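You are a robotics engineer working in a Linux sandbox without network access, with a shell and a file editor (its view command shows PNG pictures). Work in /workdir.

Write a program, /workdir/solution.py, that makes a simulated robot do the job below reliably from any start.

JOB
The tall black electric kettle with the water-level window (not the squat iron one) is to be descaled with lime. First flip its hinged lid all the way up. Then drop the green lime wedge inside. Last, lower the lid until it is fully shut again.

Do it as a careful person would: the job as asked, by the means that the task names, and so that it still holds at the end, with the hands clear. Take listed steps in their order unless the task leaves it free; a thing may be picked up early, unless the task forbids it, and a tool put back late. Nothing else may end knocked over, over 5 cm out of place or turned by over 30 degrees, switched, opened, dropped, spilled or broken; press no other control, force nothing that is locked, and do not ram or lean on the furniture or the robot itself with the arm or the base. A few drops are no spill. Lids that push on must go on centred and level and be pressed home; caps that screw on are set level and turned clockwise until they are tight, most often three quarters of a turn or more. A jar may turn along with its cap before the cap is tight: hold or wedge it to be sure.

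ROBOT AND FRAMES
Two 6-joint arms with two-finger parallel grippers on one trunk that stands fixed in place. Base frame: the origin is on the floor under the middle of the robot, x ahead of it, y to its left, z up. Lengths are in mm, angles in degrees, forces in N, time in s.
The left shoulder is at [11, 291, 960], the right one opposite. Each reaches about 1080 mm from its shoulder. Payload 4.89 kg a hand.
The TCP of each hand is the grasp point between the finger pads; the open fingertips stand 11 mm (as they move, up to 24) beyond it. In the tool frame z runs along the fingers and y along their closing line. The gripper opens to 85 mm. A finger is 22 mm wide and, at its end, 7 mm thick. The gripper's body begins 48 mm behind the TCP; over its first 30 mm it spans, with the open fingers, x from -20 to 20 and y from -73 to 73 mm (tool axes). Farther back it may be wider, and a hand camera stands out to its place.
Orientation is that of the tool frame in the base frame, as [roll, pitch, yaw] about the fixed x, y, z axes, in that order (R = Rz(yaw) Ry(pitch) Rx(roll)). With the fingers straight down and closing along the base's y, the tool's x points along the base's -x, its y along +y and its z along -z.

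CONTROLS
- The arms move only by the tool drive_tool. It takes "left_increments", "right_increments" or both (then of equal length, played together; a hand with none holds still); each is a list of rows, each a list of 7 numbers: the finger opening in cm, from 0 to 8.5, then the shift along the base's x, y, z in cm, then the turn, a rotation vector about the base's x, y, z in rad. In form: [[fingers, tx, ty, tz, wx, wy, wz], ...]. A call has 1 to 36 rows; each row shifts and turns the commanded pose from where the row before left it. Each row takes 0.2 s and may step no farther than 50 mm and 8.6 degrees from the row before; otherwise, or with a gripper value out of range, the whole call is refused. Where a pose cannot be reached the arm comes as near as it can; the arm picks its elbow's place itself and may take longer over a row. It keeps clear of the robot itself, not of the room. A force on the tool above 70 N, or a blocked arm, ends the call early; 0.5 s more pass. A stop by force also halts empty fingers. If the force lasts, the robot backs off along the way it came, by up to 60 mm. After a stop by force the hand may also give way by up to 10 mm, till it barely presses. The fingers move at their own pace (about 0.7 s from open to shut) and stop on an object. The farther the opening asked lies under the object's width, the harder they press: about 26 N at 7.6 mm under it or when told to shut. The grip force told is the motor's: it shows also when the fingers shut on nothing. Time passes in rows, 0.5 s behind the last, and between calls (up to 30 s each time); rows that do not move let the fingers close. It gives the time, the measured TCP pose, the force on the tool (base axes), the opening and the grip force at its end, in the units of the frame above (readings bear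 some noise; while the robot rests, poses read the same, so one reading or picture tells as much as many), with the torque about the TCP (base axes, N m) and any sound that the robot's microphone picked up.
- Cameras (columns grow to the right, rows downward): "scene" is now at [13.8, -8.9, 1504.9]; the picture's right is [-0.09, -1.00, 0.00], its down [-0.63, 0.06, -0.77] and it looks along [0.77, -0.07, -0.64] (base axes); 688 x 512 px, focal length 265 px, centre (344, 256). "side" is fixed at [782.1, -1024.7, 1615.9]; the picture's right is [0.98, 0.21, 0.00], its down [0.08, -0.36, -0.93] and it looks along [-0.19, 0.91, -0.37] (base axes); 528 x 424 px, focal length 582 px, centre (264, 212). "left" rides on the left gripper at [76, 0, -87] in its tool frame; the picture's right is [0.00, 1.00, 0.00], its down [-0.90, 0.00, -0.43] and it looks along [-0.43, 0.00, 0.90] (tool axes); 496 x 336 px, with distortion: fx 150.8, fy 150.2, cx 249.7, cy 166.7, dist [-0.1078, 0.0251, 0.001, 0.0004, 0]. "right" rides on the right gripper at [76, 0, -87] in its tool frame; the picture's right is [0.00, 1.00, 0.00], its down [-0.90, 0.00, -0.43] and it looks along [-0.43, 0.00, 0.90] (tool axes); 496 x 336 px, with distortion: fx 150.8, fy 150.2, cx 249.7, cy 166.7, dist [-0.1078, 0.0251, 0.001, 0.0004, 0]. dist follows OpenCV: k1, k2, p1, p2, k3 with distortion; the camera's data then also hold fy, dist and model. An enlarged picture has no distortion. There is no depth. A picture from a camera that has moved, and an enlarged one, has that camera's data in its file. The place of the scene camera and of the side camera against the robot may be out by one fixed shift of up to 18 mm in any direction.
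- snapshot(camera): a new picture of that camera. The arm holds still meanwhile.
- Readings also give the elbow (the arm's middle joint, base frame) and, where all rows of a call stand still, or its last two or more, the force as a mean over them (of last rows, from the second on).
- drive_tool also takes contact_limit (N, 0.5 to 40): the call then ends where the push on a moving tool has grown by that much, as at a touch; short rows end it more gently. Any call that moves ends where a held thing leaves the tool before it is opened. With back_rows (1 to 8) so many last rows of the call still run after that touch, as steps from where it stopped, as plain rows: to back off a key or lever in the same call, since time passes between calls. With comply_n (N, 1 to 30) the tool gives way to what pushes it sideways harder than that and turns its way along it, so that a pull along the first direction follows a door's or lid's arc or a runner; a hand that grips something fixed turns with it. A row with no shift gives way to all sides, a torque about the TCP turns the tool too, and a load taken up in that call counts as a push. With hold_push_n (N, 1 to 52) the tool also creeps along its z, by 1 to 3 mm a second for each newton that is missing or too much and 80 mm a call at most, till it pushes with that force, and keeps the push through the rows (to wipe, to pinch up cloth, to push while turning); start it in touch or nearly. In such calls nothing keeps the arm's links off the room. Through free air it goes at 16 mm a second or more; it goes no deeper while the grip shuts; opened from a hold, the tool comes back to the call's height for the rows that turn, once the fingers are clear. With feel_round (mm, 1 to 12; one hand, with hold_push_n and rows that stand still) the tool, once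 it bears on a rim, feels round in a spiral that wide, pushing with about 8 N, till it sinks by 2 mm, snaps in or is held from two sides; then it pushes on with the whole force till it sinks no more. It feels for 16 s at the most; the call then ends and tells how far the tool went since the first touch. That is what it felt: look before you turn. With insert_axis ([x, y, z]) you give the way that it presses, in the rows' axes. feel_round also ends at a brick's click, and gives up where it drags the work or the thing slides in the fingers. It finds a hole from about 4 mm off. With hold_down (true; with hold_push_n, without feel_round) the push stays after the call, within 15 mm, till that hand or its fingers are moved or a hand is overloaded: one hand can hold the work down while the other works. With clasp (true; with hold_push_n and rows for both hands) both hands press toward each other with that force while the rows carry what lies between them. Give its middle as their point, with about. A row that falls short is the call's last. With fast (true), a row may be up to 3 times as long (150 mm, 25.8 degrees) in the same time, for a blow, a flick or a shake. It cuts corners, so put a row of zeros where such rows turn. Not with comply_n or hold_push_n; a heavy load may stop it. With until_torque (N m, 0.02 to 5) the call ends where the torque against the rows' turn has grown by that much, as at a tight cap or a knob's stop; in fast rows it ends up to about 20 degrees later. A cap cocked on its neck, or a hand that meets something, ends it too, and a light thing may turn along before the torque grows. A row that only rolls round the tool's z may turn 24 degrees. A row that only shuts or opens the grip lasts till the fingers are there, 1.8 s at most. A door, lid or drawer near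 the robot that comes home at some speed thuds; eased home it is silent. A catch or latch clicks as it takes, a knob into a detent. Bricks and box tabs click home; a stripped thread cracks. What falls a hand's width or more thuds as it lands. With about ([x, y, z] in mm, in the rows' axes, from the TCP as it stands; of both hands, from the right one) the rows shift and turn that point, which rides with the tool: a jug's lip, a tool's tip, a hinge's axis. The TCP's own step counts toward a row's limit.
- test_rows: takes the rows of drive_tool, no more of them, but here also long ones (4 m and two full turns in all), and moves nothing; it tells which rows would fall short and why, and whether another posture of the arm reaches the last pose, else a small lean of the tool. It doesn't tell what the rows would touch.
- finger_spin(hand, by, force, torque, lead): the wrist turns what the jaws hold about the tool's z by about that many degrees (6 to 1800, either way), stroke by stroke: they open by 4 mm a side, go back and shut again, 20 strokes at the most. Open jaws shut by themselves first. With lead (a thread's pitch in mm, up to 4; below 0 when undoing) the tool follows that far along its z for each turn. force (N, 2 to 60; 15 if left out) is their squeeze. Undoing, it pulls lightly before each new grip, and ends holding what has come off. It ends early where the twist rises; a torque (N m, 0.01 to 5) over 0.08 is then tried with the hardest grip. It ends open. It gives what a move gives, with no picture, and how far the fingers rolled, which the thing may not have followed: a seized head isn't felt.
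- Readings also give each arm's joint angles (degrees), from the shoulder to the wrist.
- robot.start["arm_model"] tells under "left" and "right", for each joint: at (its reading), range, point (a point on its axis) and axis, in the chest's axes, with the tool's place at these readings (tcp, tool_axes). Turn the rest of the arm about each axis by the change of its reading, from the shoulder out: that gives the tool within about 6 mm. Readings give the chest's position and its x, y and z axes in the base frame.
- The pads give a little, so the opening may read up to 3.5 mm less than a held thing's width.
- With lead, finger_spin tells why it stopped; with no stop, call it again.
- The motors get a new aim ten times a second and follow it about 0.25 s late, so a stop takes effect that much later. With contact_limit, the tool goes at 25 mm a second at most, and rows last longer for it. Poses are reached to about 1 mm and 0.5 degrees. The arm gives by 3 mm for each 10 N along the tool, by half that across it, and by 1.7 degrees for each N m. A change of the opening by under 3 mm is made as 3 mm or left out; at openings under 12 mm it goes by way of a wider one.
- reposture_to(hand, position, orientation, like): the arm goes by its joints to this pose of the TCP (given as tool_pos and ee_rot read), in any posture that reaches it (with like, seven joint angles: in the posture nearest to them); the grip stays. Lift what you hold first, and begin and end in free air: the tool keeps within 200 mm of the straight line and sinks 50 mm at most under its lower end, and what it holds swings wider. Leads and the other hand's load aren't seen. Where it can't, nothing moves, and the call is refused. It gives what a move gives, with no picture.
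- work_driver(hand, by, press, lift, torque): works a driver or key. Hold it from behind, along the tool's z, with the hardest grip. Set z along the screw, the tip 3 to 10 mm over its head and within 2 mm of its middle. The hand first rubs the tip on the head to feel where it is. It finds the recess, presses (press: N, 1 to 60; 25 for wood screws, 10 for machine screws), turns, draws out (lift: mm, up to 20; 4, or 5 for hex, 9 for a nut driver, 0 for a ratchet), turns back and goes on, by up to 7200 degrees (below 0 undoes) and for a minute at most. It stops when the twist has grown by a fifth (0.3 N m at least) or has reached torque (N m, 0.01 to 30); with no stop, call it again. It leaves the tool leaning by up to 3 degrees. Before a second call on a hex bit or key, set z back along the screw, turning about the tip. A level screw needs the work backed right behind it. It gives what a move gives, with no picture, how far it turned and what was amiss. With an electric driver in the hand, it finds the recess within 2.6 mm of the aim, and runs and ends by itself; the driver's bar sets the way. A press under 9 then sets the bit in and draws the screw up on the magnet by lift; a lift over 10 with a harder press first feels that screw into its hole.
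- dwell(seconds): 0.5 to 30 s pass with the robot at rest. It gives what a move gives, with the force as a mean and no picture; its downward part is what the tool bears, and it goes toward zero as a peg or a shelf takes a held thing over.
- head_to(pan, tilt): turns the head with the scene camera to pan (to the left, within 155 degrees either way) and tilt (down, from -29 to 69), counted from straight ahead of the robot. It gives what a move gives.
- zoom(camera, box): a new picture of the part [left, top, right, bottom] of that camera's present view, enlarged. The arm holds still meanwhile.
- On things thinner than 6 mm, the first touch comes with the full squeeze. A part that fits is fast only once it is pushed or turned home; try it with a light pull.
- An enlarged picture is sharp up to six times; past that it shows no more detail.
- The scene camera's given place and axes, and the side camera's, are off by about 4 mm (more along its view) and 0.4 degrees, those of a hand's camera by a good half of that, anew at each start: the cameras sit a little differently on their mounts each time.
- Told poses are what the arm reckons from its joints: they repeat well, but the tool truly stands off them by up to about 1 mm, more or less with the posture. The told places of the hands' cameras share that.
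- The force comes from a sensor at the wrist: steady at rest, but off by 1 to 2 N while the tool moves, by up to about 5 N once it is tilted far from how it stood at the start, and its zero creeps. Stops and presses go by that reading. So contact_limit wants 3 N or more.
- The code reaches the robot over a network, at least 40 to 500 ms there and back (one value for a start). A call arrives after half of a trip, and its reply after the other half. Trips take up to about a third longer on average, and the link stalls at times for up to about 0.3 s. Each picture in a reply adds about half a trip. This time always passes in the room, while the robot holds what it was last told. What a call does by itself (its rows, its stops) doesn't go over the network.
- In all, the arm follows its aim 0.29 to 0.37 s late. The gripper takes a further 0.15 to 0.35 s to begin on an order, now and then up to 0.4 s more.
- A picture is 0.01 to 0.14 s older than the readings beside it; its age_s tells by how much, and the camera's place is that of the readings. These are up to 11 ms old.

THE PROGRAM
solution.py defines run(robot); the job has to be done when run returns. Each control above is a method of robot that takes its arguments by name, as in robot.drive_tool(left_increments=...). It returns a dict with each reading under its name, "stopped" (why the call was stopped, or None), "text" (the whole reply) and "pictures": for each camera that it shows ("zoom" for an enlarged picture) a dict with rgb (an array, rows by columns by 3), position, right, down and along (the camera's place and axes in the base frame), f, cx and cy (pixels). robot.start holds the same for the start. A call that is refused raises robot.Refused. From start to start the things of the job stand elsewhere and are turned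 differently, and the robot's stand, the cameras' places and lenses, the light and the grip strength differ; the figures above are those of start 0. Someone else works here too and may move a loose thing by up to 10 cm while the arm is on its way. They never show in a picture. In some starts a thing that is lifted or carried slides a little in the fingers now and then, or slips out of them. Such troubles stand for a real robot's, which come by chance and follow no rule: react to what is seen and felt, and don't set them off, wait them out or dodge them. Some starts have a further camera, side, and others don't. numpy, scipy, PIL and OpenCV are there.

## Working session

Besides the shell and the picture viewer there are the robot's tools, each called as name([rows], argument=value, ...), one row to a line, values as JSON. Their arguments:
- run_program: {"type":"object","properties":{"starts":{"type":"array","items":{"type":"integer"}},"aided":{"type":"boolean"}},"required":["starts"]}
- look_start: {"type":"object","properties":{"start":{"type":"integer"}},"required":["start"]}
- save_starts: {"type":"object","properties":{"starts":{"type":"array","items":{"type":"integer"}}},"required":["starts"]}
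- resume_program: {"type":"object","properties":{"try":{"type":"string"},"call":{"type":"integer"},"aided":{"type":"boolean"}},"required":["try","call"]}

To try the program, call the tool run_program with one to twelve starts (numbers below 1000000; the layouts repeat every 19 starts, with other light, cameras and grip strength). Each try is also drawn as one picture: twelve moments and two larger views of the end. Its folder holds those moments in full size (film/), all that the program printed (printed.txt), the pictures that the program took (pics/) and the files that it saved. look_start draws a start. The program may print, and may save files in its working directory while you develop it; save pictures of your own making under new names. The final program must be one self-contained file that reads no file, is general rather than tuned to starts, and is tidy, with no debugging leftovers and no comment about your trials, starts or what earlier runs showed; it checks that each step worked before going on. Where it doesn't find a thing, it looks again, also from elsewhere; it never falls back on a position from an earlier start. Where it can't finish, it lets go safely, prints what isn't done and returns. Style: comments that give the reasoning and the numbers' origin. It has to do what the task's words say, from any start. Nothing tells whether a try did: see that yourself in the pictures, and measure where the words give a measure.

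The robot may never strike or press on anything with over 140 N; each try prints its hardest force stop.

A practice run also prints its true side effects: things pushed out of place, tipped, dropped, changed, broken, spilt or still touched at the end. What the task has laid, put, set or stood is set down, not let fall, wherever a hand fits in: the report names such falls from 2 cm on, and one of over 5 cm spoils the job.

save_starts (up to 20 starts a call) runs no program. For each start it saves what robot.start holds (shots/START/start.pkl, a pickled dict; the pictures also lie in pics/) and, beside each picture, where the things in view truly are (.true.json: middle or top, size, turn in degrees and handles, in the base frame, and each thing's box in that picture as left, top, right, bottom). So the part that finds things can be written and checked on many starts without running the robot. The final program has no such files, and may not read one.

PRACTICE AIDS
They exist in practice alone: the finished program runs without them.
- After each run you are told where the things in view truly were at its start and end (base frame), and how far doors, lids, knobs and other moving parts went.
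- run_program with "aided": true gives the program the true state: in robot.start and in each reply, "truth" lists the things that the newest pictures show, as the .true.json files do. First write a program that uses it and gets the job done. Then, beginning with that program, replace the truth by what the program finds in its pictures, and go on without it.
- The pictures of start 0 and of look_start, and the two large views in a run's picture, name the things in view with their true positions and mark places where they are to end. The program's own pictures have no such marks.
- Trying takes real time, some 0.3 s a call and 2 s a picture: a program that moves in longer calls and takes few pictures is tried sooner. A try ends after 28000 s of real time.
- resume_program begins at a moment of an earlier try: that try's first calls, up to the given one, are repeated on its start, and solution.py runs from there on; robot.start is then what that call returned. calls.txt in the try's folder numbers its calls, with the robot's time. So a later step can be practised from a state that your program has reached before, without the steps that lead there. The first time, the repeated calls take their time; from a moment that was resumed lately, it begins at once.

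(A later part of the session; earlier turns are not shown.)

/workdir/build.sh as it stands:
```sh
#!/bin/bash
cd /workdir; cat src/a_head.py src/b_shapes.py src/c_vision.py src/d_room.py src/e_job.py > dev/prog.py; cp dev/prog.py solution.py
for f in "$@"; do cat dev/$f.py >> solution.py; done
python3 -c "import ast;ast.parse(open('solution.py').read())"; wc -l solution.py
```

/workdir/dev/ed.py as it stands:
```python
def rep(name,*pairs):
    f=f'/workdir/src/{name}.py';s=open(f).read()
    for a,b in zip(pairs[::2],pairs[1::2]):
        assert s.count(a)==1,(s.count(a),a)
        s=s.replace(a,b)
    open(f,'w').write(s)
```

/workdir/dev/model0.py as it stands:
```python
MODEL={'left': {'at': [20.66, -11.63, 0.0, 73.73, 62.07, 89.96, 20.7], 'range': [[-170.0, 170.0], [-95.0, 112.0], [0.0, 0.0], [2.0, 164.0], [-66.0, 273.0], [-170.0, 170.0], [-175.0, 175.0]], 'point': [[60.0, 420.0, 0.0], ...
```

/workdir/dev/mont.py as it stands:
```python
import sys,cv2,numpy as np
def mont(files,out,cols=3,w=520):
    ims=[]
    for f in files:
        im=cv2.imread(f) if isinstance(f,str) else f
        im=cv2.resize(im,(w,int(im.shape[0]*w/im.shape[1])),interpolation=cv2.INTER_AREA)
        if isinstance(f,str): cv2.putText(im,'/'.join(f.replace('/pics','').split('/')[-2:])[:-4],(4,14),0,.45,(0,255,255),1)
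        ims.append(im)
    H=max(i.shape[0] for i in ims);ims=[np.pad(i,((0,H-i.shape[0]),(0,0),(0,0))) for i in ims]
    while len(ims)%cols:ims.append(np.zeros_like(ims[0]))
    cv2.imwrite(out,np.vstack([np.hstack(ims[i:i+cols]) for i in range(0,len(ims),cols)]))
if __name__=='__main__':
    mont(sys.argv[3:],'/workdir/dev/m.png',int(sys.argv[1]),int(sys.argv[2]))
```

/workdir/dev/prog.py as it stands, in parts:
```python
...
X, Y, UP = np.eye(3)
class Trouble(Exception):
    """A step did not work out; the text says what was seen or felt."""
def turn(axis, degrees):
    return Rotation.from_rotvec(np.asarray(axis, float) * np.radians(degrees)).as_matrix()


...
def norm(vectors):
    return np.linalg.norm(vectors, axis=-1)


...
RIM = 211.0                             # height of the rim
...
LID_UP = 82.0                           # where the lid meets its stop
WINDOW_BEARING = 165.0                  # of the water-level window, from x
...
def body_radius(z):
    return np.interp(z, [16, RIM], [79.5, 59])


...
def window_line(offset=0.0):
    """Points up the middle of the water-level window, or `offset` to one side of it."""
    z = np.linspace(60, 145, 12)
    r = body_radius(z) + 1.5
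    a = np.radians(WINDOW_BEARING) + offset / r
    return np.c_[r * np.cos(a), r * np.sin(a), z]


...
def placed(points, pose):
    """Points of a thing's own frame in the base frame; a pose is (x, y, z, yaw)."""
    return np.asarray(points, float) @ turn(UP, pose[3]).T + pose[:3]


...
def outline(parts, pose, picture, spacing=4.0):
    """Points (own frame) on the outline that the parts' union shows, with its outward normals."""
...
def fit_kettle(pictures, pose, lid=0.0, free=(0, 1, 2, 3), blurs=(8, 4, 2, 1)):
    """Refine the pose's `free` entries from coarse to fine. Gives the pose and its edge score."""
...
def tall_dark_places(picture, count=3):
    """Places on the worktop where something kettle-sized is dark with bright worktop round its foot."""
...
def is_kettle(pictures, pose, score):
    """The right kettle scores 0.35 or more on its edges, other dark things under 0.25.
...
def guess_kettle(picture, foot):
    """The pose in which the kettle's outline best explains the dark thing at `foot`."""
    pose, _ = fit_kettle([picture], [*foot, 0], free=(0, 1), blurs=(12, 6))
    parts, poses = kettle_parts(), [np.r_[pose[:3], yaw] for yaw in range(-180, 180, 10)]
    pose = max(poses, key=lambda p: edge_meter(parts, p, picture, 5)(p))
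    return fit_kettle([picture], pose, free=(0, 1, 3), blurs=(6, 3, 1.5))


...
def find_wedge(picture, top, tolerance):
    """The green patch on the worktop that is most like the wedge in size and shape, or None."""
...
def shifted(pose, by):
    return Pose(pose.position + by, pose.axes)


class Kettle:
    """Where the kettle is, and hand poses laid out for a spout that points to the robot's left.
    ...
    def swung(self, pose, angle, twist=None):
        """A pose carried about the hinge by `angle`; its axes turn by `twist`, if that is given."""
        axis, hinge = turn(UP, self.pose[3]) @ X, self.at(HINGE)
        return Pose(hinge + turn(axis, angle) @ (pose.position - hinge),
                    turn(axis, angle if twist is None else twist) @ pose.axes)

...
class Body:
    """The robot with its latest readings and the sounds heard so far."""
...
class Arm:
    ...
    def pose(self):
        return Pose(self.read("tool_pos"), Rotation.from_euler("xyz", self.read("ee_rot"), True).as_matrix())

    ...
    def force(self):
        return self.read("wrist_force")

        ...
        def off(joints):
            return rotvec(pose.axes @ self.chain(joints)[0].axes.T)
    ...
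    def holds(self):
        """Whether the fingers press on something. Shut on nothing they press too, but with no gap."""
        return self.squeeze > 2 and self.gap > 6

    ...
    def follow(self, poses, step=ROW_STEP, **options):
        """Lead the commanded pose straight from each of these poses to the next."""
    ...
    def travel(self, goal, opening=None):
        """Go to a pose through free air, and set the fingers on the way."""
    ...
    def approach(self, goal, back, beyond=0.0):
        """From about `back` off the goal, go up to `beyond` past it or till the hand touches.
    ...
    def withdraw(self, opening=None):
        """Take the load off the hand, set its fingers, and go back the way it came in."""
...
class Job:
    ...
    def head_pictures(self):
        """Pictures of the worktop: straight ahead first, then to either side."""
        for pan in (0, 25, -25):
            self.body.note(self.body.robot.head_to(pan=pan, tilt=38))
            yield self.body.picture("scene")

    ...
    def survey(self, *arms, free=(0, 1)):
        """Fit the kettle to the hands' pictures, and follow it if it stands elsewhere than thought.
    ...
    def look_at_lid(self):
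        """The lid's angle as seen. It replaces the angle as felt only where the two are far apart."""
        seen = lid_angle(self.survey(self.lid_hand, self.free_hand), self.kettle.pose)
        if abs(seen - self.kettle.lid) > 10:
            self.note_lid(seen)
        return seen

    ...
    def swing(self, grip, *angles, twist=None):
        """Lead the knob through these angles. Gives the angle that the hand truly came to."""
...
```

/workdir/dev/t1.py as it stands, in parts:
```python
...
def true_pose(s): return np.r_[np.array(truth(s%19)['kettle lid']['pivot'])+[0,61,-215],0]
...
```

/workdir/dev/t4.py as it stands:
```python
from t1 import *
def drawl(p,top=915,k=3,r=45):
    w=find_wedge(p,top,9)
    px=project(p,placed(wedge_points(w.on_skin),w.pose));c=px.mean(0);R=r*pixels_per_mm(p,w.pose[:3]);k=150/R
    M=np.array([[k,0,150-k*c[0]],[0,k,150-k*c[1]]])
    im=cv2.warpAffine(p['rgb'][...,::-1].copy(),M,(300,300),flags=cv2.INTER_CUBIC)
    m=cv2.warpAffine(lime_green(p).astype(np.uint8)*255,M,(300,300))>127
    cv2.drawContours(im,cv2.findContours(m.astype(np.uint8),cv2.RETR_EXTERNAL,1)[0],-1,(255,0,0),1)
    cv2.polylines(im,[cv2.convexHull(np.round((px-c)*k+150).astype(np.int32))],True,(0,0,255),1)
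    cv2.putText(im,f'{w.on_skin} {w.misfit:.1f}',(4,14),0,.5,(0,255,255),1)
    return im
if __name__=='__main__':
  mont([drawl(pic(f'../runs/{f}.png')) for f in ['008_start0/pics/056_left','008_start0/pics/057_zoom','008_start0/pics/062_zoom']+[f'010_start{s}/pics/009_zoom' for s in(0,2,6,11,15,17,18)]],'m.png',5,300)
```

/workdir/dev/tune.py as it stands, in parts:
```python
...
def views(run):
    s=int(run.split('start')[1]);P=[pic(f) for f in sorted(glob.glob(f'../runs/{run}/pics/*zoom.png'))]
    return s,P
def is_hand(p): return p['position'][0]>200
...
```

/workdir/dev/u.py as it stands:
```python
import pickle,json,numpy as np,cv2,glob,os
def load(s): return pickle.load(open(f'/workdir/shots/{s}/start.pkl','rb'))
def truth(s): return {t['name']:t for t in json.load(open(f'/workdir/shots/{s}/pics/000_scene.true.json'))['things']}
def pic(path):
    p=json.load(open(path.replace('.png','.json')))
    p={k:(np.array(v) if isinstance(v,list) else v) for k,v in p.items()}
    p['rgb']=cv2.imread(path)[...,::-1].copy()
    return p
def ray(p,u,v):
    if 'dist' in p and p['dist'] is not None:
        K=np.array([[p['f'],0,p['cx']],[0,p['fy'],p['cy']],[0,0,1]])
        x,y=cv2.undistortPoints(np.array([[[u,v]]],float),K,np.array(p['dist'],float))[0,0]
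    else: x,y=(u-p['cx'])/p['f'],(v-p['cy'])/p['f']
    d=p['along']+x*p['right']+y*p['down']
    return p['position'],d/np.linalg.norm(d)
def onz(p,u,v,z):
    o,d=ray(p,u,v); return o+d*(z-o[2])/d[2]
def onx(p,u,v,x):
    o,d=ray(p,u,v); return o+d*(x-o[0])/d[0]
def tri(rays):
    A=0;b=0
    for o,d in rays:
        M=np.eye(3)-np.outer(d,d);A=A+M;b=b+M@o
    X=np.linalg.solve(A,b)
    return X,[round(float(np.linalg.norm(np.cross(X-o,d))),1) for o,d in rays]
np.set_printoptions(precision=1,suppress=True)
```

```bash
cd /workdir; tail -40 solution.py; cat dev/hook.py; cat dev/sim.py; cat dev/ed.py; cat dev/lg.sh
```

```text
            arm.approach(goal, back, beyond=8)
            arm.withdraw(opening=OPENING)


def attempt(job, name, step, tries):
    """Try a step; after each setback the hands are freed, and the step looks afresh."""
    for _ in range(tries):
        try:
            step()
            print(f"done: {name}")
            return True
        except (Trouble, job.body.robot.Refused) as trouble:
            print(f"{name}: {trouble}")
        try:
            job.let_go()
        except (Trouble, job.body.robot.Refused) as trouble:
            print(f"letting go: {trouble}")
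    return False


def run(robot):
    job = Job(robot)
    steps = [("find the kettle", job.find_kettle, 2), ("flip the lid up", job.open_lid, 4),
             ("drop the wedge in", job.drop_wedge, 8), ("shut the lid", job.shut_lid, 4)]
    while steps and attempt(job, *steps[0]):
        steps.pop(0)
    attempt(job, "clear the hands", job.park, 2)
    if steps:
        print("NOT DONE:", "; ".join(name for name, _, _ in steps))
MODEL={'left': {'at': [20.66, -11.63, 0.0, 73.73, 62.07, 89.96, 20.7], 'range': [[-170.0, 170.0], [-95.0, 112.0], [0.0, 0.0], [2.0, 164.0], [-66.0, 273.0], [-170.0, 170.0], [-175.0, 175.0]], 'point': [[60.0, 420.0, 0.0], [11.3, 290.9, 0.0], [11.3, 290.9, 0.0], [-22.6, 443.7, 416.3], [301.5, 321.4, 599.7], [256.7, 202.6, 599.7], [350.2, 167.3, 499.6]], 'axis': [[0.0, 0.0, -1.0], [0.3528, 0.9357, 0.0], [0.0, 0.0, 0.0], [0.3528, 0.9357, 0.0], [-0.3528, -0.9357, 0.0], [0.9357, -0.3528, -0.0005], [0.0007, 0.0004, 1.0]], 'slides': [False, False, False, False, False, False, False], 'tcp': [350.1, 167.2, 357.6], 'tool_axes': [[-1.0, -0.0006, 0.0007], [-0.0006, 1.0, -0.0004], [-0.0007, -0.0004, -1.0]]}, 'right': {'at': [19.85, -12.48, 0.0, 74.36, 61.97, 89.89, 19.98], 'range': [[-170.0, 170.0], [-95.0, 112.0], [0.0, 0.0], [2.0, 164.0], [-66.0, 273.0], [-170.0, 170.0], [-175.0, 175.0]], 'point': [[60.0, -420.0, 0.0], [13.1, -290.2, 0.0], [13.1, -290.2, 0.0], [-28.8, -444.6, 415.0], [296.4, -327.2, 599.7], [253.3, -207.8, 599.7], [347.4, -173.6, 499.9]], 'axis': [[0.0, 0.0, 1.0], [-0.3396, 0.9406, 0.0], [0.0, 0.0, 0.0], [-0.3396, 0.9406, 0.0], [0.3396, -0.9406, 0.0], [-0.9406, -0.3396, -0.0016], [0.0009, 0.0024, -1.0]], 'slides': [False, False, False, False, False, False, False], 'tcp': [347.5, -173.2, 357.8], 'tool_axes': [[-1.0, 0.0022, -0.0009], [0.0022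, 1.0, 0.0024], [0.0009, 0.0024, -1.0]]}}

def run(robot):
    robot.start['arm_model']=MODEL
    b=Body(robot);r=b.right;K=Kettle([820.4,-32.8,915.1,2.5],82);r.opening=0
    robot.snapshot(camera='scene');robot.snapshot(camera='right')
    grip=K.swung(r.aim,-82);a0=82
    for a in (82,70,58,46,34,28,22,16,10,6):
        s=r.follow([K.swung(grip,x) for x in np.linspace(a0,a,5)[1:]]);a0=a
        T={t['name']:t for t in b.readings['truth']}['kettle lid']
        print(a,T['now'],((np.array(T['handles'][0])-r.pose.position)@r.pose.axes).round(1),r.gap,r.force,(s or '')[:50])


# dev hook
_run = run
def run(robot):
    import time
    log = open("log.txt", "w")
    np.set_printoptions(precision=1, suppress=True, linewidth=200)
    def wrap(cls, name, show=False):
        f = getattr(cls, name)
        def g(self, *a, **k):
            if not show: print('>', name, getattr(self, 'side', ''), file=log)
            r = f(self, *a, **k)
            if show: print('  =', name, r if not isinstance(r, tuple) else (r.position, r.axes[:, 2].round(2).tolist()), file=log)
            log.flush()
            return r
        setattr(cls, name, g)
    for n in "survey search_wedge hold_kettle take_knob pull_catch push_to_stop shut_lid pick_wedge carry_wedge let_go park".split(): wrap(Job, n)
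    for n in "look_at_lid swing wedge_grip sees_wedge_in_hand".split(): wrap(Job, n, True)
    wrap(Arm, "approach", True)
    for n in ("fit_kettle", "find_wedge"):
        def mk(f, n):
            def g(*a, **k):
                r = f(*a, **k); print('  ~', n, r, file=log); return r
            return g
        globals()[n] = mk(globals()[n], n)
    d = Arm.drive
    def drive(self, rows, **o):
        r = d(self, rows, **o); R = self.body.readings
        T = {t['name']: t for t in R.get('truth', [])}
        print('   ', R['t'], self.side[0], len(rows), self.pose.position, 'lag', self.pose.position - self.aim.position, 'F', self.force, 'Fl', R['left_wrist_force'][2], 'gap', self.gap, self.squeeze, (r or '')[:60], [l for l in R['text'].splitlines() if l.startswith('heard')], T.get('kettle lid', {}).get('now', ''), T.get('kettle', {}).get('centre', ''), T.get('kettle', {}).get('tilt', ''), file=log)
        return r
    Arm.drive = drive
    _run(robot)
    log.close()
import sys,time
from u import load,truth,np
exec(open('prog.py').read())
class Fake:
    def __init__(s,n): s.start=load(n)
def put(arm,j,gap=None):
    R=dict(arm.body.readings);p=arm.chain(j)[0];k=arm.side
    R[k+'_joint angles']=list(np.insert(j,2,0));R[k+'_tool_pos']=p.position;R[k+'_ee_rot']=Rotation.from_matrix(p.axes).as_euler('xyz',True)
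    if gap is not None:R[k+'_finger_gap']=gap
    arm.body.readings=R
def setup(n):
    T=truth(n);o=np.r_[np.array(T['kettle lid']['pivot'])+[0,61,-215],0]
    job=Job(Fake(n));job.kettle=Kettle(o);job.free_hand,job.lid_hand=job.body.arms
    import glob
    from u import pic
    cl=np.vstack([ring(45,0)[:,:2]+o[:2]+[170,227],[[x,y]+o[:2] for x in range(-350,300,10) for y in range(288,400,10)]])
    job.body.room=Room(job.kettle,cl)
    return job,T
out=[]
def go(arm,goal,gap=None,tag=''):
    t=time.time();w=arm.route(goal,gap);a=arm.joints
    d=np.abs(w[len(w)//2]-(a+w[-1])/2).max()
    put(arm,w[-1],gap);out.append(f"{tag}:{arm.clearance(arm.balls(w[-1])):.0f}"+('*' if d>6 else ''))
def at(arm,goal,tag,gap=None):
    j=arm.solve(goal)
    if j is None: out.append(tag+':UNREACH');return
    put(arm,j,gap);b=arm.balls(j);o=[a for a in arm.body.arms if a is not arm][0];th=o.balls(o.joints)
    cup=np.min(norm(np.maximum(arm.body.room.cupboard-b[:,[0,2]],0))-b[:,3]);oth=np.min(norm(b[:,None,:3]-th[:,:3])-b[:,3:]-th[:,3])
    out.append(f"{tag}[{cup:.0f},{oth:.0f}]")
def park(arm): go(arm,Pose(np.array([350.,400 if arm.side=='left' else -400,1220]),pointing(0,90)),tag='P')
def lime(job,pose,skin=False):
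    l=job.free_hand;K=job.kettle
    g,op=job.wedge_grip(Wedge(pose,skin,0),[]);h=shifted(g,g.axes@[0,0,-HOVER]);go(l,h,op,'hov')
    out.append('lean'+str((turn(UP,pose[3]).T@g.axes[:,2]).round(1)[:2].tolist())+f'q6={l.joints[5]:.0f}')
    l.opening=0;put(l,l.joints,20)
    go(l,K.hand([-140,125,75],-45,90),20,'low');go(l,job.view(l),20,'v')
if __name__=='__main__':
  for n in map(int,sys.argv[1:]):
    out.clear();job,T=setup(n);l,r=job.body.arms;K=job.kettle
    try:
        park(l);park(r);go(r,job.view(r),85,'vr');go(l,job.view(l),85,'vl')
        sp=K.hand(SPOUT,-72,35,grip=[11,0,24]);go(l,shifted(sp,25*UP),0,'sp');at(l,sp,'sp')
        kn=K.hand(KNOB+2*UP,10,25,grip=[0,0,8]);go(r,shifted(kn,kn.axes@[0,0,-65]),46,'kn');at(r,kn,'kn',46)
        for a in (20,50,90): at(r,K.swung(kn,a),str(a),24)
        job.note_lid(82);up=K.swung(kn,82);at(r,shifted(up,up.axes@[0,0,-65]),'out',46);at(l,shifted(sp,25*UP),'')
        go(r,job.view(r),85,'vr');go(l,job.view(l),85,'vl');park(l);park(r)
        w=T['lime wedge'];lime(job,np.r_[w['centre'][:2],915,w['yaw']+180])
        m=K.hand(MOUTH,-45,42,grip=[0,0,12]);go(l,shifted(m,60*UP),20,'m');at(l,m,'m');l.opening=44;at(l,shifted(m,60*UP),'',44);park(l)
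    except Trouble as e: out.append('TROUBLE '+str(e))
    print(n,' '.join(o for o in out if o[0]!='P' or '*' in o))
def rep(name,*pairs):
    f=f'/workdir/src/{name}.py';s=open(f).read()
    for a,b in zip(pairs[::2],pairs[1::2]):
        assert s.count(a)==1,(s.count(a),a)
        s=s.replace(a,b)
    open(f,'w').write(s)
#!/bin/bash
# lg.sh run from to
sed -E 's/array//g; s/np.float(64|32)//g; s/ +/ /g; s/\[ /[/g; s/lag \[[^]]*\] //; s/Fl [-0-9.]+ //; s/Wedge\(pose=//; s/([0-9]\.[0-9][0-9])[0-9]+/\1/g; s/stopped in row [0-9]+ \((left|right) hand\)/STOP/' /workdir/runs/$1/log.txt | awk -v a="$2" -v b="$3" '$0~a{on=1} on&&$0~b{exit} on' | sed -E 's/ \[\]//; s/ [-0-9.]+ \[[-0-9., ]+\] [0-9]+$//' | cut -c1-150
```

resume_program(try="021_start27", call=102, aided=true)

```text
start 27: the program ran to its end; ended at 214 s after 12 calls; force stops 0; side effects: kettle lid is still touched; picture: runs/022_start27/film.png
truly, at the start (base frame, mm): kettle lid middle [821.0, -36.0, 1130.0], turned to -0.0 degrees (shut 0.0, open 82.0); lime wedge middle [618.0, 167.0, 928.0], turned 38.0 degrees; kettle middle [820.0, -64.0, 1029.0], turned -90.0 degrees
truly, at the end (base frame, mm): kettle lid middle [820.0, -34.0, 1138.0], turned to 8.3 degrees (shut 0.0, open 82.0); lime wedge middle [824.0, -77.0, 958.0], turned -18.0 degrees; kettle middle [820.0, -61.0, 1029.0], turned -88.0 degrees; kettle switch middle [724.0, -88.0, 953.0], turned to 0.0 degrees (shut 0.0, open 14.0); kettle base middle [820.0, -32.0, 926.0], turned -90.0 degrees; cooker wall switch middle [1068.0, -108.0, 1210.0], slid to 16.0 (shut 0.0, open 16.0); green jar lid middle [990.0, 195.0, 1078.0], turned -104.0 degrees; darjeeling tea jar middle [990.0, 195.0, 996.0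], turned -104.0 degrees; iron kettle handle middle [900.0, 444.0, 1089.0], turned to -0.0 degrees (shut -105.0, open 105.0); right pan grate middle [753.0, 410.0, 928.0], turned -90.0 degrees; burner cap middle [619.0, 414.0, 924.0], turned -90.0 degrees; iron kettle lid middle [900.0, 444.0, 1031.0], turned -90.0 degrees; pan drawer middle [676.0, 25.0, 764.0], slid to 0.0 (shut 0.0, open 400.0)
truly, parts that move: kettle lid turns from 0 (shut) to 82 (open) degrees: -0 at the start, -0 to 82 on the way, 8.3 at the end; large front burner knob turns from 0 (shut) to 170 (open) degrees: 0 at the start, 0 to 0 on the way, 0 at the end; kettle switch turns from 0 (shut) to 14 (open) degrees: 0 at the start, 0 to 0 on the way, 0 at the end; cooker wall switch slides from 0 (shut) to 16 (open) mm: 16 at the start, 16 to 16 on the way, 16 at the end; iron kettle handle turns from -105 (shut) to 105 (open) degrees: -0 at the start, -0 to -0 on the way, -0 at the end; pan drawer slides from 0 (shut) to 400 (open) mm: 0 at the start, 0 to 0 on the way, 0 at the end
82 81.1 [3.4 0.4 9.8] 23.5 [ 4.9 -1.7 -6. ] 
70 69.1 [2.9 0.6 9.4] 23.5 [  5.3  -1.7 -12.5] 
58 58.5 [2.8 0.5 9.5] 23.5 [  5.2  -0.8 -12.7] 
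46 47.1 [3.1 1.2 9.5] 23.5 [  5.3  -2.4 -10.4] 
34 35.4 [ 3.1  1.  10.1] 23.5 [ 5.9 -2.3 -9.1] 
28 29.9 [3.4 0.5 9.3] 23.5 [ 5.6 -2.4 -7.2] 
22 24.0 [2.6 0.6 9.9] 23.5 [ 4.1 -1.9 -5.1] 
16 18.5 [3.2 1.1 9.2] 23.5 [ 4.6 -0.2 -2. ] 
10 12.2 [3.5 0.  9.5] 23.5 [ 6.2 -0.2 -0.3] 
6 8.3 [2.6 1.  9.7] 23.5 [ 3.7  0.5 -1.6]
```

```bash
cd /workdir; dev/lg.sh 021_start27 'shut_lid' 'ZZZ' | head -70; sed -n 98,112p runs/021_start27/calls.txt | cut -c1-200; cat runs/021_start27/printed.txt | cut -c1-300
```

```text
> shut_lid 
> survey 
 179.0 r 17 [620.7 -78.4 1213.9] F [2.7 -2. -0.9] gap 85.2 0.1 
 182.8 l 14 [695.6 128.7 1216. ] F [-1.1 -0.1 0.5] gap 85.2 0.1 
 ~ fit_kettle (([820.6, -30.7, 915.1, 2.5]), (0.43))
 = look_at_lid 77.89
> take_knob 
 188.7 r 13 [760.6 -144.4 1201.3] F [5.5 -1.1 -3.3] gap 48.0 0.0 
 193.2 r 18 [816.7 -113.4 1207.4] F [4.3 -1.4 -2.9] gap 48.0 0.0 
 = approach -0.53
 195.0 r 1 [816.8 -113.4 1206.3] F [4.7 -0.4 -4.9] gap 23.5 35.7 
 200.2 r 28 [812.7 -38.3 1186. ] F [4.2 -2. -2. ] gap 0.0 26.3 STOP: the held thing left the tool 
> let_go 
 202.0 r 1 [812.6 -38.1 1186.1] F [4.4 -2.1 -2.1] gap 48.5 0.0 
 204.4 r 7 [755.6 -60.9 1206.4] F [4.1 -1.5 -2.5] gap 48.5 0.0 
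> shut_lid 
> survey 
 206.6 r 6 [620.3 -78.1 1215.5] F [3. -1.9 -0.9] gap 85.2 0.1 
 207.8 l 1 [696.2 128.6 1215.3] F [-0.7 0.1 0. ] gap 85.2 0.0 
 ~ fit_kettle (([820.4, -30.4, 915.1, 2.5]), (0.29))
 = look_at_lid 0.0
> take_knob 
 211.8 r 4 [755.8 -34.2 1185.4] F [3.5 -2.3 -1.8] gap 48.5 0.0 
 216.4 r 18 [813.4 -22.5 1158.6] F [3.2 -1.8 -1.1] gap 48.5 0.1 
 = approach -0.06
 218.2 r 1 [812.6 -22. 1161. ] F [2. -0.7 1.9] gap 23.3 36.0 
 219.4 r 1 [812.7 -22.1 1161.3] F [2. 1.3 -2.4] gap 23.3 35.5 
 220.5 r 1 [812.8 -25.8 1168.5] F [2.2 0.3 -3. ] gap 23.3 35.8 
 = swing 6.03
 222.1 r 3 [812.9 -22.9 1161.8] F [2.9 0.9 -2.6] gap 23.3 35.6 
 = swing 0.78
 223.7 r 3 [812.8 -22.6 1161.1] F [4.2 -0.5 2.2] gap 23.3 35.7 
 225.3 r 3 [812.7 -22.5 1160.8] F [4.7 -0.3 5.7] gap 23.3 35.9 
 227.0 r 3 [812.6 -22.6 1160.5] F [5.2 -0.3 7.2] gap 23.3 36.3 
 228.6 r 3 [812.5 -22.5 1160. ] F [5.9 0.1 10.3] gap 23.3 35.9 
 230.1 r 3 [812.6 -22.2 1159.5] F [7.2 0.5 13.8] gap 23.3 35.5 
 231.7 r 3 [812.5 -21.9 1158.2] F [6.4 3.4 16. ] gap 23.5 35.3 
 233.3 r 3 [812.3 -21.7 1157.1] F [6.7 3.7 17.4] gap 23.5 35.6 ['heard: click'] 
 234.9 r 3 [812.1 -21.7 1156.7] F [7.4 3.8 20. ] gap 23.5 36.4 
> let_go 
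 236.7 r 4 [812.1 -21.7 1156.7] F [1.1 -0.5 1.2] gap 23.5 35.5 
 238.5 r 1 [812.4 -22. 1156.2] F [3.6 -2. -1.5] gap 48.5 0.0 
 240.9 r 7 [753.6 -35. 1181.1] F [3.3 -1.5 -1.4] gap 48.5 0.1 
> survey 
 242.7 r 4 [621.1 -78.7 1215.5] F [3.2 -1.1 -1.8] gap 85.2 0.1 
 243.9 l 1 [696.2 128.7 1215.4] F [-0.9 -0.3 0.1] gap 85.2 0.1 
 ~ fit_kettle (([820.1, -31.5, 915.1, 2.5]), (0.40))
 = look_at_lid 0.0
> park 
 250.2 l 14 [350.2 400.3 1219.3] F [0.9 0.4 -0.3] gap 85.2 0.0 
 254.7 r 17 [349.2 -399.9 1220.4] F [-0.3 -0.8 -0.8] gap 85.2 0.1 
98 184.0 s snapshot
99 184.5 s zoom
100 188.7 s drive_tool
101 193.2 s drive_tool
102 195.0 s drive_tool
103 200.2 s drive_tool
104 202.0 s drive_tool
105 204.4 s drive_tool
106 206.6 s drive_tool
107 207.8 s drive_tool
108 208.1 s snapshot
109 208.5 s zoom
110 208.9 s snapshot
111 209.4 s zoom
112 211.8 s drive_tool
kettle at [820.4 -31.5 912.8   2.5]
done: find the kettle
spout felt +2.3 mm from where it was seen
done: flip the lid up
done: drop the wedge in
shut the lid: stopped in row 23 (right hand): the held thing left the tool; the commanded pose is now the measured one
lid pressed with 23 N, a click
done: shut the lid
done: clear the hands
```

```bash
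cd /workdir; cp dev/prog.py solution.py; cat dev/model0.py >> solution.py; cat >> solution.py <<'EOF'

def run(robot):
    robot.start['arm_model']=MODEL
    b=Body(robot);r=b.right;K=Kettle([820.4,-32.8,915.1,2.5],82);r.opening=0
    robot.snapshot(camera='scene');robot.snapshot(camera='right')
    grip=K.swung(r.aim,-82)
    A=np.linspace(82,6,29)[1:]
    for part in (A[:18],A[18:21],A[21:24],A[24:]):
        s=r.follow([K.swung(grip,x) for x in part])
        T={t['name']:t for t in b.readings['truth']}['kettle lid']
        print(part[-1],T['now'],((np.array(T['handles'][0])-r.pose.position)@r.pose.axes).round(1),r.gap,r.force,(s or '')[:70])
        if s: break
EOF
head -c 200 dev/model0.py
```

```text
MODEL={'left': {'at': [20.66, -11.63, 0.0, 73.73, 62.07, 89.96, 20.7], 'range': [[-170.0, 170.0], [-95.0, 112.0], [0.0, 0.0], [2.0, 164.0], [-66.0, 273.0], [-170.0, 170.0], [-175.0, 175.0]], 'point': 
```

resume_program(try="021_start27", call=102, aided=true)

```text
start 27: the program ran to its end; ended at 206 s after 6 calls; force stops 0; side effects: kettle lid is still touched; picture: runs/023_start27/film.png
truly, at the start (base frame, mm): kettle lid middle [821.0, -36.0, 1130.0], turned to -0.0 degrees (shut 0.0, open 82.0); lime wedge middle [618.0, 167.0, 928.0], turned 38.0 degrees; kettle middle [820.0, -64.0, 1029.0], turned -90.0 degrees
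truly, at the end (base frame, mm): kettle lid middle [820.0, -34.0, 1138.0], turned to 8.0 degrees (shut 0.0, open 82.0); kettle middle [821.0, -62.0, 1029.0], turned -88.0 degrees; kettle switch middle [725.0, -89.0, 953.0], turned to 0.0 degrees (shut 0.0, open 14.0); kettle base middle [820.0, -32.0, 926.0], turned -90.0 degrees; cooker wall switch middle [1068.0, -108.0, 1210.0], slid to 16.0 (shut 0.0, open 16.0); kettle base plug middle [1073.0, -100.0, 1070.0], turned -90.0 degrees; green jar lid middle [990.0, 195.0, 1078.0], turned -104.0 degrees; kettle base cord middle [1019.0, -75.0, 945.0]; darjeeling tea jar middle [990.0, 195.0, 996.0], turned -104.0 degrees; iron kettle handle middle [900.0, 444.0, 1089.0], turned to -0.0 degrees (shut -105.0, open 105.0); right pan grate middle [753.0, 410.0, 928.0], turned -90.0 degrees; iron kettle lid middle [900.0, 444.0, 1031.0], turned -90.0 degrees; pan drawer middle [676.0, 25.0, 764.0], slid to 0.0 (shut 0.0, open 400.0)
truly, parts that move: kettle lid turns from 0 (shut) to 82 (open) degrees: -0 at the start, -0 to 81.3 on the way, 8 at the end; cooker wall switch slides from 0 (shut) to 16 (open) mm: 16 at the start, 16 to 16 on the way, 16 at the end; kettle switch turns from 0 (shut) to 14 (open) degrees: 0 at the start, 0 to 0 on the way, 0 at the end; iron kettle handle turns from -105 (shut) to 105 (open) degrees: -0 at the start, -0 to -0 on the way, -0 at the end; pan drawer slides from 0 (shut) to 400 (open) mm: 0 at the start, 0 to 0 on the way, 0 at the end
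33.14285714285714 34.4 [3.3 1.1 9.7] 23.5 [ 5.1 -3.6 -8. ] 
25.0 26.7 [3.4 0.4 9.5] 23.5 [ 3.6 -3.7 -8.1] 
16.85714285714286 18.9 [3.1 0.4 9.7] 23.5 [ 4.5 -2.1 -4.9] 
6.0 8.1 [2.7 1.1 8.9] 23.5 [ 6.3 -0.1 -2.8]
```

```bash
cd /workdir/dev; cat > /tmp/e1.py <<'EOF'
from ed import rep
rep('c_vision',
'''def faces_window(picture, pose):
    middle = placed(window_line()[6], pose)
    outward = turn(UP, pose[3] + WINDOW_BEARING) @ X
    sight = (picture["position"] - middle) * [1, 1, 0]
    return outward @ sight > 0.5 * norm(sight)
''','''def faces_window(picture, pose):
    """Whether the window is seen within 45 degrees of head-on; beyond that it merges with the outline."""
    middle = placed(window_line()[6], pose)
    outward = turn(UP, pose[3] + WINDOW_BEARING) @ X
    sight = (picture["position"] - middle) * [1, 1, 0]
    return outward @ sight > np.cos(np.radians(45)) * norm(sight)
''',
'''    return score > 0.25 and all(max(meter(pose + [0, 0, 0, yaw]) for yaw in range(-12, 13, 2)) > 0.2
                                for meter in windows)
''','''    stripes = [meter(pose + [0, 0, 0, yaw]) for meter in windows for yaw in range(-12, 13, 2)]
    return score > 0.25 and (not stripes or max(stripes) > 0.2)
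''',
'''    return fit_kettle([picture], pose, free=(0, 1, 3), blurs=(6, 3, 1.5))
''','''    pose, _ = fit_kettle([picture], pose, free=(0, 1, 3), blurs=(6, 3))
    return fit_kettle([picture], pose, blurs=(3, 1.5))     # the camera's own height may be 18 mm out
''')
rep('e_job',
'''            starts = [self.kettle.pose + [dx, dy, 0, 0] for dx, dy in sorted(
                itertools.product((0, -60, 60), repeat=2), key=norm)]
            fits = (fit_kettle(pictures, start, self.kettle.lid, free) for start in starts)
''','''            # A fit finds the kettle from about 40 mm off. It may have been moved by 100, and its lid
            # may have fallen.
            shifts = sorted(itertools.product((0, -60, 60), repeat=2), key=norm)
            lids = self.kettle.lid, LID_UP if self.kettle.lid < LID_UP / 2 else 0
            fits = (fit_kettle(pictures, self.kettle.pose + [*shift, 0, 0], lid, free)
                    for shift in shifts for lid in lids)
''',
'''        self.head_error = (pose[:3] - self.kettle.pose[:3]) * [1, 1, 0]
''','''        self.head_error = pose[:3] - self.kettle.pose[:3]
''',
'''        top = self.kettle.top
        for picture in self.head_pictures():
''','''        top = self.kettle.top + self.head_error[2]
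        for picture in self.head_pictures():
''',
'''            wedge = find_wedge(self.body.picture(arm.side), top, 5)
''','''            wedge = find_wedge(self.body.picture(arm.side), self.kettle.top, 5)
''',
'''        if self.kettle.lid > 0 or self.lid_hand.opening != 85:
            self.look_at_lid()
        unloaded''','''        self.look_at_lid()
        unloaded''',
'''        self.swing(grip, *np.linspace(self.kettle.lid, 6, int(self.kettle.lid / 3) + 2)[1:])
        free = arm.force[2]
        self.swing(grip, 4, 2, 0)
''','''        ajar = min(self.kettle.lid, 6)      # clear of the catch: the force there is the hand's zero
        self.swing(grip, *arc(self.kettle.lid, ajar))
        free = arm.force[2]
        self.swing(grip, *arc(ajar, 0))
''',
'''        reached = self.swing(grip, *np.linspace(angle, near, int((near - angle) / 3) + 2)[1:])
''','''        reached = self.swing(grip, *arc(angle, near))
''',
'''class Job:
''','''def arc(start, end):
    """The angles after `start`, up to `end`; 3 degrees apart, the chords miss the arc by 0.03 mm."""
    return np.linspace(start, end, int(abs(end - start) / 3) + 2)[1:]


class Job:
''',
'''        self.may_be_inside = True
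        arm.travel(shifted(goal, back))
        if arm.approach(goal, back) < -10 and arm.holds():
            raise Trouble("the wedge met something over the kettle's mouth")
        arm.withdraw(opening=44)
''','''        try:
            arm.travel(shifted(goal, back))
            if arm.approach(goal, back) < -10 and arm.holds():
                raise Trouble("the wedge met something over the kettle's mouth")
            arm.withdraw(opening=44)
        finally:    # let go or slipped: it can have gone in only from over the mouth
            self.may_be_inside = norm(arm.pose.position[:2] - goal.position[:2]) < body_radius(RIM)
''')
EOF
cp /tmp/e1.py e1.py; python3 e1.py; cd ..; ./build.sh hook; cat dev/t5.py; cat dev/tune.py; ls shots
```

```text
1041 solution.py
from tune import *
E=[]
for run in sorted(glob.glob('../runs/020_*')):
    s,P=views(run[8:]);H=[p for p in P if is_hand(p)];tp=true_pose(s)
    S=[p for p in P if not is_hand(p)]
    g=[guess_kettle(p,tp[:3]+[20,0,0]) for p in S[:3]];g=max(g,key=lambda a:a[1])
    q,sc=fit_kettle(H[2:4] if np.linalg.norm(H[2]['position']-H[0]['position'])>5 else H[:2],tp+[5,-5,3,3]);E.append(q-tp)
    print(s,q-tp,round(sc,2),'scene',g[0]-tp,round(g[1],2))
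print(np.mean(E,0),np.std(E,0))
from t4 import drawl
ims=[]
for run in sorted(glob.glob('../runs/020_*')):
    for f in sorted(glob.glob(run+'/pics/*left.png')):
        p=pic(f)
        if p['position'][2]<1120 and p['along'][2]<-.7 and find_wedge(p,915,9): ims.append(drawl(p))
mont(ims[:24],'m.png',8,190)
from t1 import *
import pickle
def views(run):
    s=int(run.split('start')[1]);P=[pic(f) for f in sorted(glob.glob(f'../runs/{run}/pics/*zoom.png'))]
    return s,P
def is_hand(p): return p['position'][0]>200
names='r0 r1 baser baseh swb swr0 swr1 sww swz tr h1y h1z h2y h2z h3y h3z h4y h4z h5y h5z h6y h6z h7y h7z h8y h8z spy spz domez knobz'.split()
x0=np.array([78,60.5,88,22,210,80,127,12,38,12,-62,195,-98,198,-114,193,-122,178,-129,84,-123,67,-108,59,-76,53,81,185,0,0],float)
def parts(x):
    r0,r1,br,bh,swb,s0,s1,sw,sz,tr=x[:10];g=np.c_[np.zeros(8),x[10:26].reshape(8,2)];spy,spz,dz,kz=x[26:]
    base=np.vstack([ring(br,0),ring(br,bh)]);body=np.vstack([ring(r0,16),ring(r1,RIM)])
    spout=np.array([[-8,spy,RIM],[8,spy,RIM],[-30,52,RIM],[30,52,RIM],[0,62,spz]])
    switch=np.array([[a,b,sz+c] for a in(90,s1) for b in(-sw,sw) for c in (-2,2)])@turn(UP,swb).T
    d,k=lid_parts(0)
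    return [base,body,spout,switch,*[tube(a,b,tr) for a,b in zip(g,g[1:])],d+dz*UP,k+kz*UP]
if __name__=='__main__':
    D=[]
    for run in sorted(glob.glob('../runs/020_*')):
        s,P=views(run[8:]);H=[p for p in P if is_hand(p)][:2]
        for p in H: D.append([p,true_pose(s).astype(float),true_pose(s).astype(float)])
    def meter(p,pose,x,blur,grey):
        pts,n=outline(parts(x),pose,p);w=max(.8,blur*pixels_per_mm(p,pose[:3]+120*UP))
        px=project(p,placed(pts,pose));st=sample(grey,px+w*n)-sample(grey,px-w*n);return np.mean(st/(abs(st)+.25))
    x=x0.copy()
    for it,blur in enumerate((2,1.5,1,1)):
        for d in D:
            p,pose,tp=d
            for b in ((4,2,blur) if it==0 else (blur,)):
                m=edge_meter(parts(x),pose,p,b)
                pose[:3]=optimize.minimize(lambda v:-m(np.r_[v,0])+.0008*np.sum((v-tp[:3])**2),pose[:3],method='Nelder-Mead',options={'initial_simplex':pose[:3]+2*np.eye(4,3,-1),'xatol':.05,'fatol':1e-5}).x
        G=[log_grey(d[0],max(.8,blur*pixels_per_mm(d[0],d[1][:3]+120*UP))) for d in D]
        f=lambda x:np.mean([meter(d[0],d[1],x,blur,g) for d,g in zip(D,G)])
        best=f(x)
        for i in [i for i in range(len(x)) if i not in(5,10,24)]:
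            for st in (1,-1):
                for k in range(4):
                    y=x.copy();y[i]+=st*(1 if it<2 else .5);v=f(y)
                    if v>best+1e-4:x,best=y,v
                    else:break
        print(it,round(best,3),np.mean([d[1]-d[2] for d in D],0),np.std([d[1]-d[2] for d in D],0))
    print({n:(float(b),float(b-a)) for n,a,b in zip(names,x0,x) if a!=b})
    print('window',[max(np.arange(-10,10,.5),key=lambda a:window_meter(d[0],d[1],2)(d[1]+[0,0,0,a])).item() for d in D])
    print([ (d[1]-d[2])[:3].round(1).tolist() for d in D])
0
1
10
11
12
13
14
15
16
17
18
2
3
4
5
6
7
8
9
```

```bash
cd /workdir/dev; cat t1.py | head -40; cat > t6.py <<'EOF'
from tune import *
import sys
for run in sorted(glob.glob('../runs/021_*')):
    s,P=views(run[8:]);H=[p for p in P if is_hand(p)];tp=true_pose(s%19)
    S=[p for p in P if not is_hand(p)]
    g=[guess_kettle(p,tp[:3]+[20,0,0]) for p in S[:1]];g=max(g,key=lambda a:a[1])
    q,sc=fit_kettle(H[:2],g[0])
    print(s,'hand',(q-tp).round(1),round(sc,2),is_kettle(H[:2],q,sc),[faces_window(p,q).item() for p in H[:2]],'scene',(g[0]-tp).round(1),round(g[1],2))
EOF
python3 t6.py
```

```text
import sys,time
from u import *
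from mont import mont
exec(''.join(open(f'../src/{n}.py').read() for n in('a_head','b_shapes','c_vision')))
def true_pose(s): return np.r_[np.array(truth(s%19)['kettle lid']['pivot'])+[0,61,-215],0]
def draw(p,pose,lid=0,k=2):
    im=cv2.resize((255*(p['rgb'][...,::-1]/255.)**.7).astype(np.uint8),None,fx=k,fy=k,interpolation=cv2.INTER_CUBIC)
    pts,n=outline(kettle_parts(lid),pose,p)
    for u in project(p,placed(np.vstack([pts,window_line()]),pose)): cv2.circle(im,tuple(int(round(v)) for v in (u+.5)*k-.5),1,(0,255,0),-1)
    return im
if __name__=='__main__':
  ims=[]
  for s in(0,2,11):
    P=[pic(f) for f in sorted(glob.glob(f'../runs/010_start{s}/pics/*zoom.png'))];tp=true_pose(s)
    for name,ps in(('r',P[2:3]),('l',P[3:4]),('rl',P[2:4])):
        t=time.time();q,sc=fit_kettle(ps,tp+[10,-10,8,3]);print(s,name,q-tp,round(sc,2),round(time.time()-t,1))
    if s!=2: ims+=[draw(p,q) for p in P[2:4]]
  mont(ims,'m.png',2,760)
  for s in range(19):
    p=load(s)['pictures']['scene'];t=time.time();F=tall_dark_places(p);tp=true_pose(s)
    print(s,[(r[0]-tp,round(float(r[1]),2),round(float(r[2]),2)) for r in [recognise_kettle(p,f) for f in F]],round(time.time()-t,1))
20 hand [-5.1  2.1  0.4  1.6] 0.39 True [True, False] scene [ -1.7 -10.2   6.5   0.7] 0.59
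22 hand [-0.9  1.1  1.6  1.4] 0.4 True [True, False] scene [ 0.3  6.7 13.2  0.4] 0.59
24 hand [-2.1 -0.4 -0.5  0.8] 0.41 True [True, False] scene [-3.1 -4.9 13.5  0.4] 0.6
25 hand [ 211.8 -110.3  -37.4  -73.9] 0.15 False [False, False] scene [ 176.   -82.7  -11.2 -100. ] 0.06
26 hand [ 1.3 -0.5 -0.6  1.4] 0.4 True [True, False] scene [10.3 13.4 18.8  0.4] 0.58
27 hand [-0.2  2.1 -1.5  1.7] 0.42 True [True, False] scene [-5.5 13.1 15.5  0.5] 0.6
29 hand [   -1127.4 -1095818.7       14.       -49.2] nan False [True, True] scene [   -1127.4 -1095818.7       14.       -49.2] 0.03
31 hand [-0.   2.3  1.3  1.2] 0.44 True [True, False] scene [-2.7  5.   8.9  0.5] 0.58
32 hand [-3.2  0.9 -1.7  1.3] 0.43 True [True, False] scene [ 9.   4.5  6.4 -0.1] 0.61
33 hand [-2.1  2.5  2.1  1.9] 0.41 True [True, False] scene [-8.   6.2 10.   0.5] 0.6
34 hand [-2.5  3.5  1.2  0.3] 0.41 True [True, False] scene [-2.3  4.8  5.  -0.1] 0.61
35 hand [ 53.5   5.3 -85.3 147.9] 0.11 False [False, False] scene [103.9  17.8 -76.8 121.1] 0.27
numpy/_core/fromnumeric.py:3860: RuntimeWarning: Mean of empty slice.
  return _methods._mean(a, axis=axis, dtype=dtype,
numpy/_core/_methods.py:144: RuntimeWarning: invalid value encountered in divide
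  ret = ret.dtype.type(ret / rcount)
```

```bash
cd /workdir/dev; cat > e2.py <<'EOF'
from ed import rep
rep('c_vision',
'''        pose[free] = optimize.minimize(misfit, pose[free], method="Nelder-Mead", options={
            "initial_simplex": simplex, "xatol": 0.1, "fatol": 1e-4}).x
''','''        bounds = optimize.Bounds(pose[free] - 8 * blur, pose[free] + 8 * blur)   # no edge draws farther
        pose[free] = optimize.minimize(misfit, pose[free], method="Nelder-Mead", bounds=bounds, options={
            "initial_simplex": simplex, "xatol": 0.1, "fatol": 1e-4}).x
''')
EOF
python3 e2.py; cat > t6.py <<'EOF'
from tune import *
import sys
E=[]
for run in sorted(glob.glob('../runs/021_*')+glob.glob('../runs/020_*')):
    s,P=views(run[8:]);H=[p for p in P if is_hand(p)];tp=true_pose(s%19)
    S=[p for p in P if not is_hand(p)]
    sc0=pic(sorted(glob.glob(run+'/pics/*scene.png'))[1]) if len(glob.glob(run+'/pics/000_scene.png')) else pic(sorted(glob.glob(run+'/pics/*scene.png'))[0])
    F=tall_dark_places(sc0);o=[]
    for f,p in zip(F,S):
        g=guess_kettle(p,f);o.append((round(float(g[1]),2),bool(is_kettle([p],*g))))
        if g[1]>.45:break
    q,sc=fit_kettle(H[:2],g[0]);q2,sc2=fit_kettle(H[:2],g[0],free=(0,1,2));E.append(np.r_[q-tp,q2-tp])
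    print(s,o,'scene',(g[0]-tp).round(1),'hand',(q-tp).round(1),round(sc,2),(q2-tp).round(1),round(sc2,2),is_kettle(H[:2],q2,sc2))
print(np.mean(E,0).round(1),np.std(E,0).round(1))
EOF
python3 t6.py
```

```text
0 [(0.14, False), (0.59, True)] scene [ 7.2  4.7 16.3  0.2] hand [ 0.7 -0.7 -0.1  0.4] 0.38 [ 0.9 -0.6 -0.1  0.2] 0.38 True
11 [(0.15, False), (0.58, True)] scene [ 3.4  7.  13.7  0.2] hand [-1.2 -0.3  1.2  1.3] 0.38 [-1.  -0.3  1.2  0.2] 0.37 True
17 [(0.6, True)] scene [ 6.4 -1.5 11.1  0.5] hand [-0.2  0.9 -2.2  0.5] 0.43 [-0.2  0.8 -2.   0.5] 0.43 True
2 [(0.18, False), (0.59, True)] scene [-4.8  9.7  9.1  0.6] hand [-1.  -1.3 -1.2  1.7] 0.42 [-0.9 -1.2 -0.7  0.6] 0.41 True
4 [(0.6, True)] scene [ 3.1 10.2 18.   0.8] hand [ 1.  -0.7  1.2 -2.7] 0.41 [ 1.1 -1.3  0.3  0.8] 0.39 True
9 [(0.61, True)] scene [9.9 0.5 4.1 0.2] hand [-0.7  0.6 -0.2 -0.9] 0.43 [-0.6  0.6 -0.5  0.2] 0.41 True
20 [(0.59, True)] scene [ -1.8 -10.2   6.5   0.7] hand [-5.1  2.1  0.4  1.6] 0.39 [-4.4  2.   1.3  0.7] 0.38 True
22 [(0.59, True)] scene [ 0.3  6.7 13.1  0.5] hand [-0.9  1.1  1.7  1.4] 0.4 [-0.4  1.   2.7  0.5] 0.39 True
24 [(0.6, True)] scene [-3.1 -4.9 13.5  0.4] hand [-2.  -0.4 -0.4  0.8] 0.41 [-1.8 -0.5 -0.2  0.4] 0.41 True
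25 [(0.14, False), (0.6, True)] scene [-5.3  0.8  7.8 -0.1] hand [-4.   1.6  1.9  4. ] 0.4 [-3.8  2.4  2.8 -0.1] 0.33 True
26 [(0.58, True)] scene [10.2 13.4 18.8  0.4] hand [ 1.2 -0.6 -0.6  1.6] 0.4 [ 1.5 -0.4 -0.   0.4] 0.39 True
27 [(0.6, True)] scene [-5.3 13.  15.4  0.5] hand [ 0.   1.7 -1.6  2. ] 0.42 [ 0.5  1.6 -0.8  0.5] 0.4 True
29 [(0.1, False), (0.6, True)] scene [10.5 -4.9 19.3 -0. ] hand [-1.2  1.6  1.1  0.8] 0.42 [-0.9  1.7  1.6 -0. ] 0.42 True
31 [(0.58, True)] scene [-2.6  5.   8.9  0.5] hand [-0.   2.3  1.3  1.2] 0.44 [0.5 2.4 1.7 0.5] 0.42 True
32 [(0.61, True)] scene [ 8.9  4.5  6.4 -0.1] hand [-3.2  0.9 -1.7  1.2] 0.42 [-2.8  1.2 -0.3 -0.1] 0.4 True
33 [(0.6, True)] scene [-7.3  6.1  9.7  0.4] hand [-2.1  2.5  2.2  1.9] 0.41 [-1.5  2.6  3.2  0.4] 0.38 True
34 [(0.61, True)] scene [-2.3  4.8  5.  -0.1] hand [-2.5  3.4  1.2  0.2] 0.41 [-2.4  3.5  1.2 -0.1] 0.41 True
35 [(0.11, False), (0.6, True)] scene [-4.4 10.4 -0.7  0. ] hand [-2.1  2.4  0.8  1.2] 0.46 [-1.7  2.5  1.1  0. ] 0.44 True
[-1.3  1.   0.3  1.  -1.   1.   0.7  0.3] [1.7 1.3 1.3 1.3 1.6 1.4 1.4 0.3]
```

```bash
cd /workdir/dev; cat > t7.py <<'EOF'
from tune import *
import sys
E=[];SC=[];W=[]
for run in sorted(glob.glob('../runs/021_*')+glob.glob('../runs/020_*')):
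    s,P=views(run[8:]);H=[p for p in P if is_hand(p)];tp=true_pose(s%19)
    R=[fit_kettle(H[:2],tp+[4,5,11,.3],free=(0,1,2),blurs=b) for b in((8,4,2,1),(8,4,2),(8,4,3),(8,4))]
    E.append([r[0]-tp for r in R]);SC.append([r[1] for r in R])
    # wrong places: score reached when started far off
    W.append([fit_kettle(H[:2],tp+[0,d,0,0],free=(0,1),blurs=b) for b in((8,4,2,1),(8,4,2)) for d in(-130,130)])
    W[-1]=[sc if np.linalg.norm((q-tp)[:2])>10 else 0 for q,sc in W[-1]]
print(np.mean(E,0).round(1),np.std(E,0).round(1),np.abs(E).max(0).round(1),np.min(SC,0),np.mean(SC,0),np.max(W,0),sep='\n')
EOF
python3 t7.py
```

```text
[[-1.   1.   0.7  0.3]
 [-1.   0.9  0.4  0.3]
 [-1.1  0.9  0.4  0.3]
 [-1.2  0.8  0.2  0.3]]
[[1.6 1.4 1.4 0. ]
 [1.5 1.3 1.4 0. ]
 [1.5 1.3 1.4 0. ]
 [1.5 1.3 1.4 0. ]]
[[4.2 3.5 3.2 0.3]
 [4.2 3.1 3.  0.3]
 [4.5 3.  2.9 0.3]
 [4.7 3.  2.6 0.3]]
[0.3 0.4 0.5 0.5]
[0.4 0.5 0.5 0.6]
[0.1 0.1 0.1 0.1]
```

```bash
cd /workdir/dev; cat > e3.py <<'EOF'
from ed import rep
rep('c_vision',
'free=(0, 1, 2, 3), blurs=(8, 4, 2, 1))','free=(0, 1, 2, 3), blurs=(8, 4, 2))',
'"""The right kettle scores 0.35 or more on its edges, other dark things under 0.25.',
'"""The right kettle scores 0.4 to 0.6 on its edges, other dark things under 0.2.',
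'score > 0.25 and (not','score > 0.3 and (not')
rep('e_job',
'''        Gives the pictures. Changes under 6 mm are within a single camera's error and are left out,
        unless the height and yaw are sought as well.
''','''        Gives the pictures. Changes under 6 mm are within a single camera's error and are left out,
        unless the height is sought as well.
''',
'if moved > 6 or len(free) == 4:','if moved > 6 or 2 in free:',
'''        """Share the work between the hands, and better the head camera's estimate with theirs."""
''','''        """Share the work between the hands, and better the head camera's estimate with theirs.

        The yaw stays the head's: it sees the window head-on, with spout and handle side-on.
        """
''',
'self.survey(self.lid_hand, self.free_hand, free=(0, 1, 2, 3))','self.survey(self.lid_hand, self.free_hand, free=(0, 1, 2))')
EOF
python3 e3.py; cd ..; ./build.sh hook
```

```text
1045 solution.py
```

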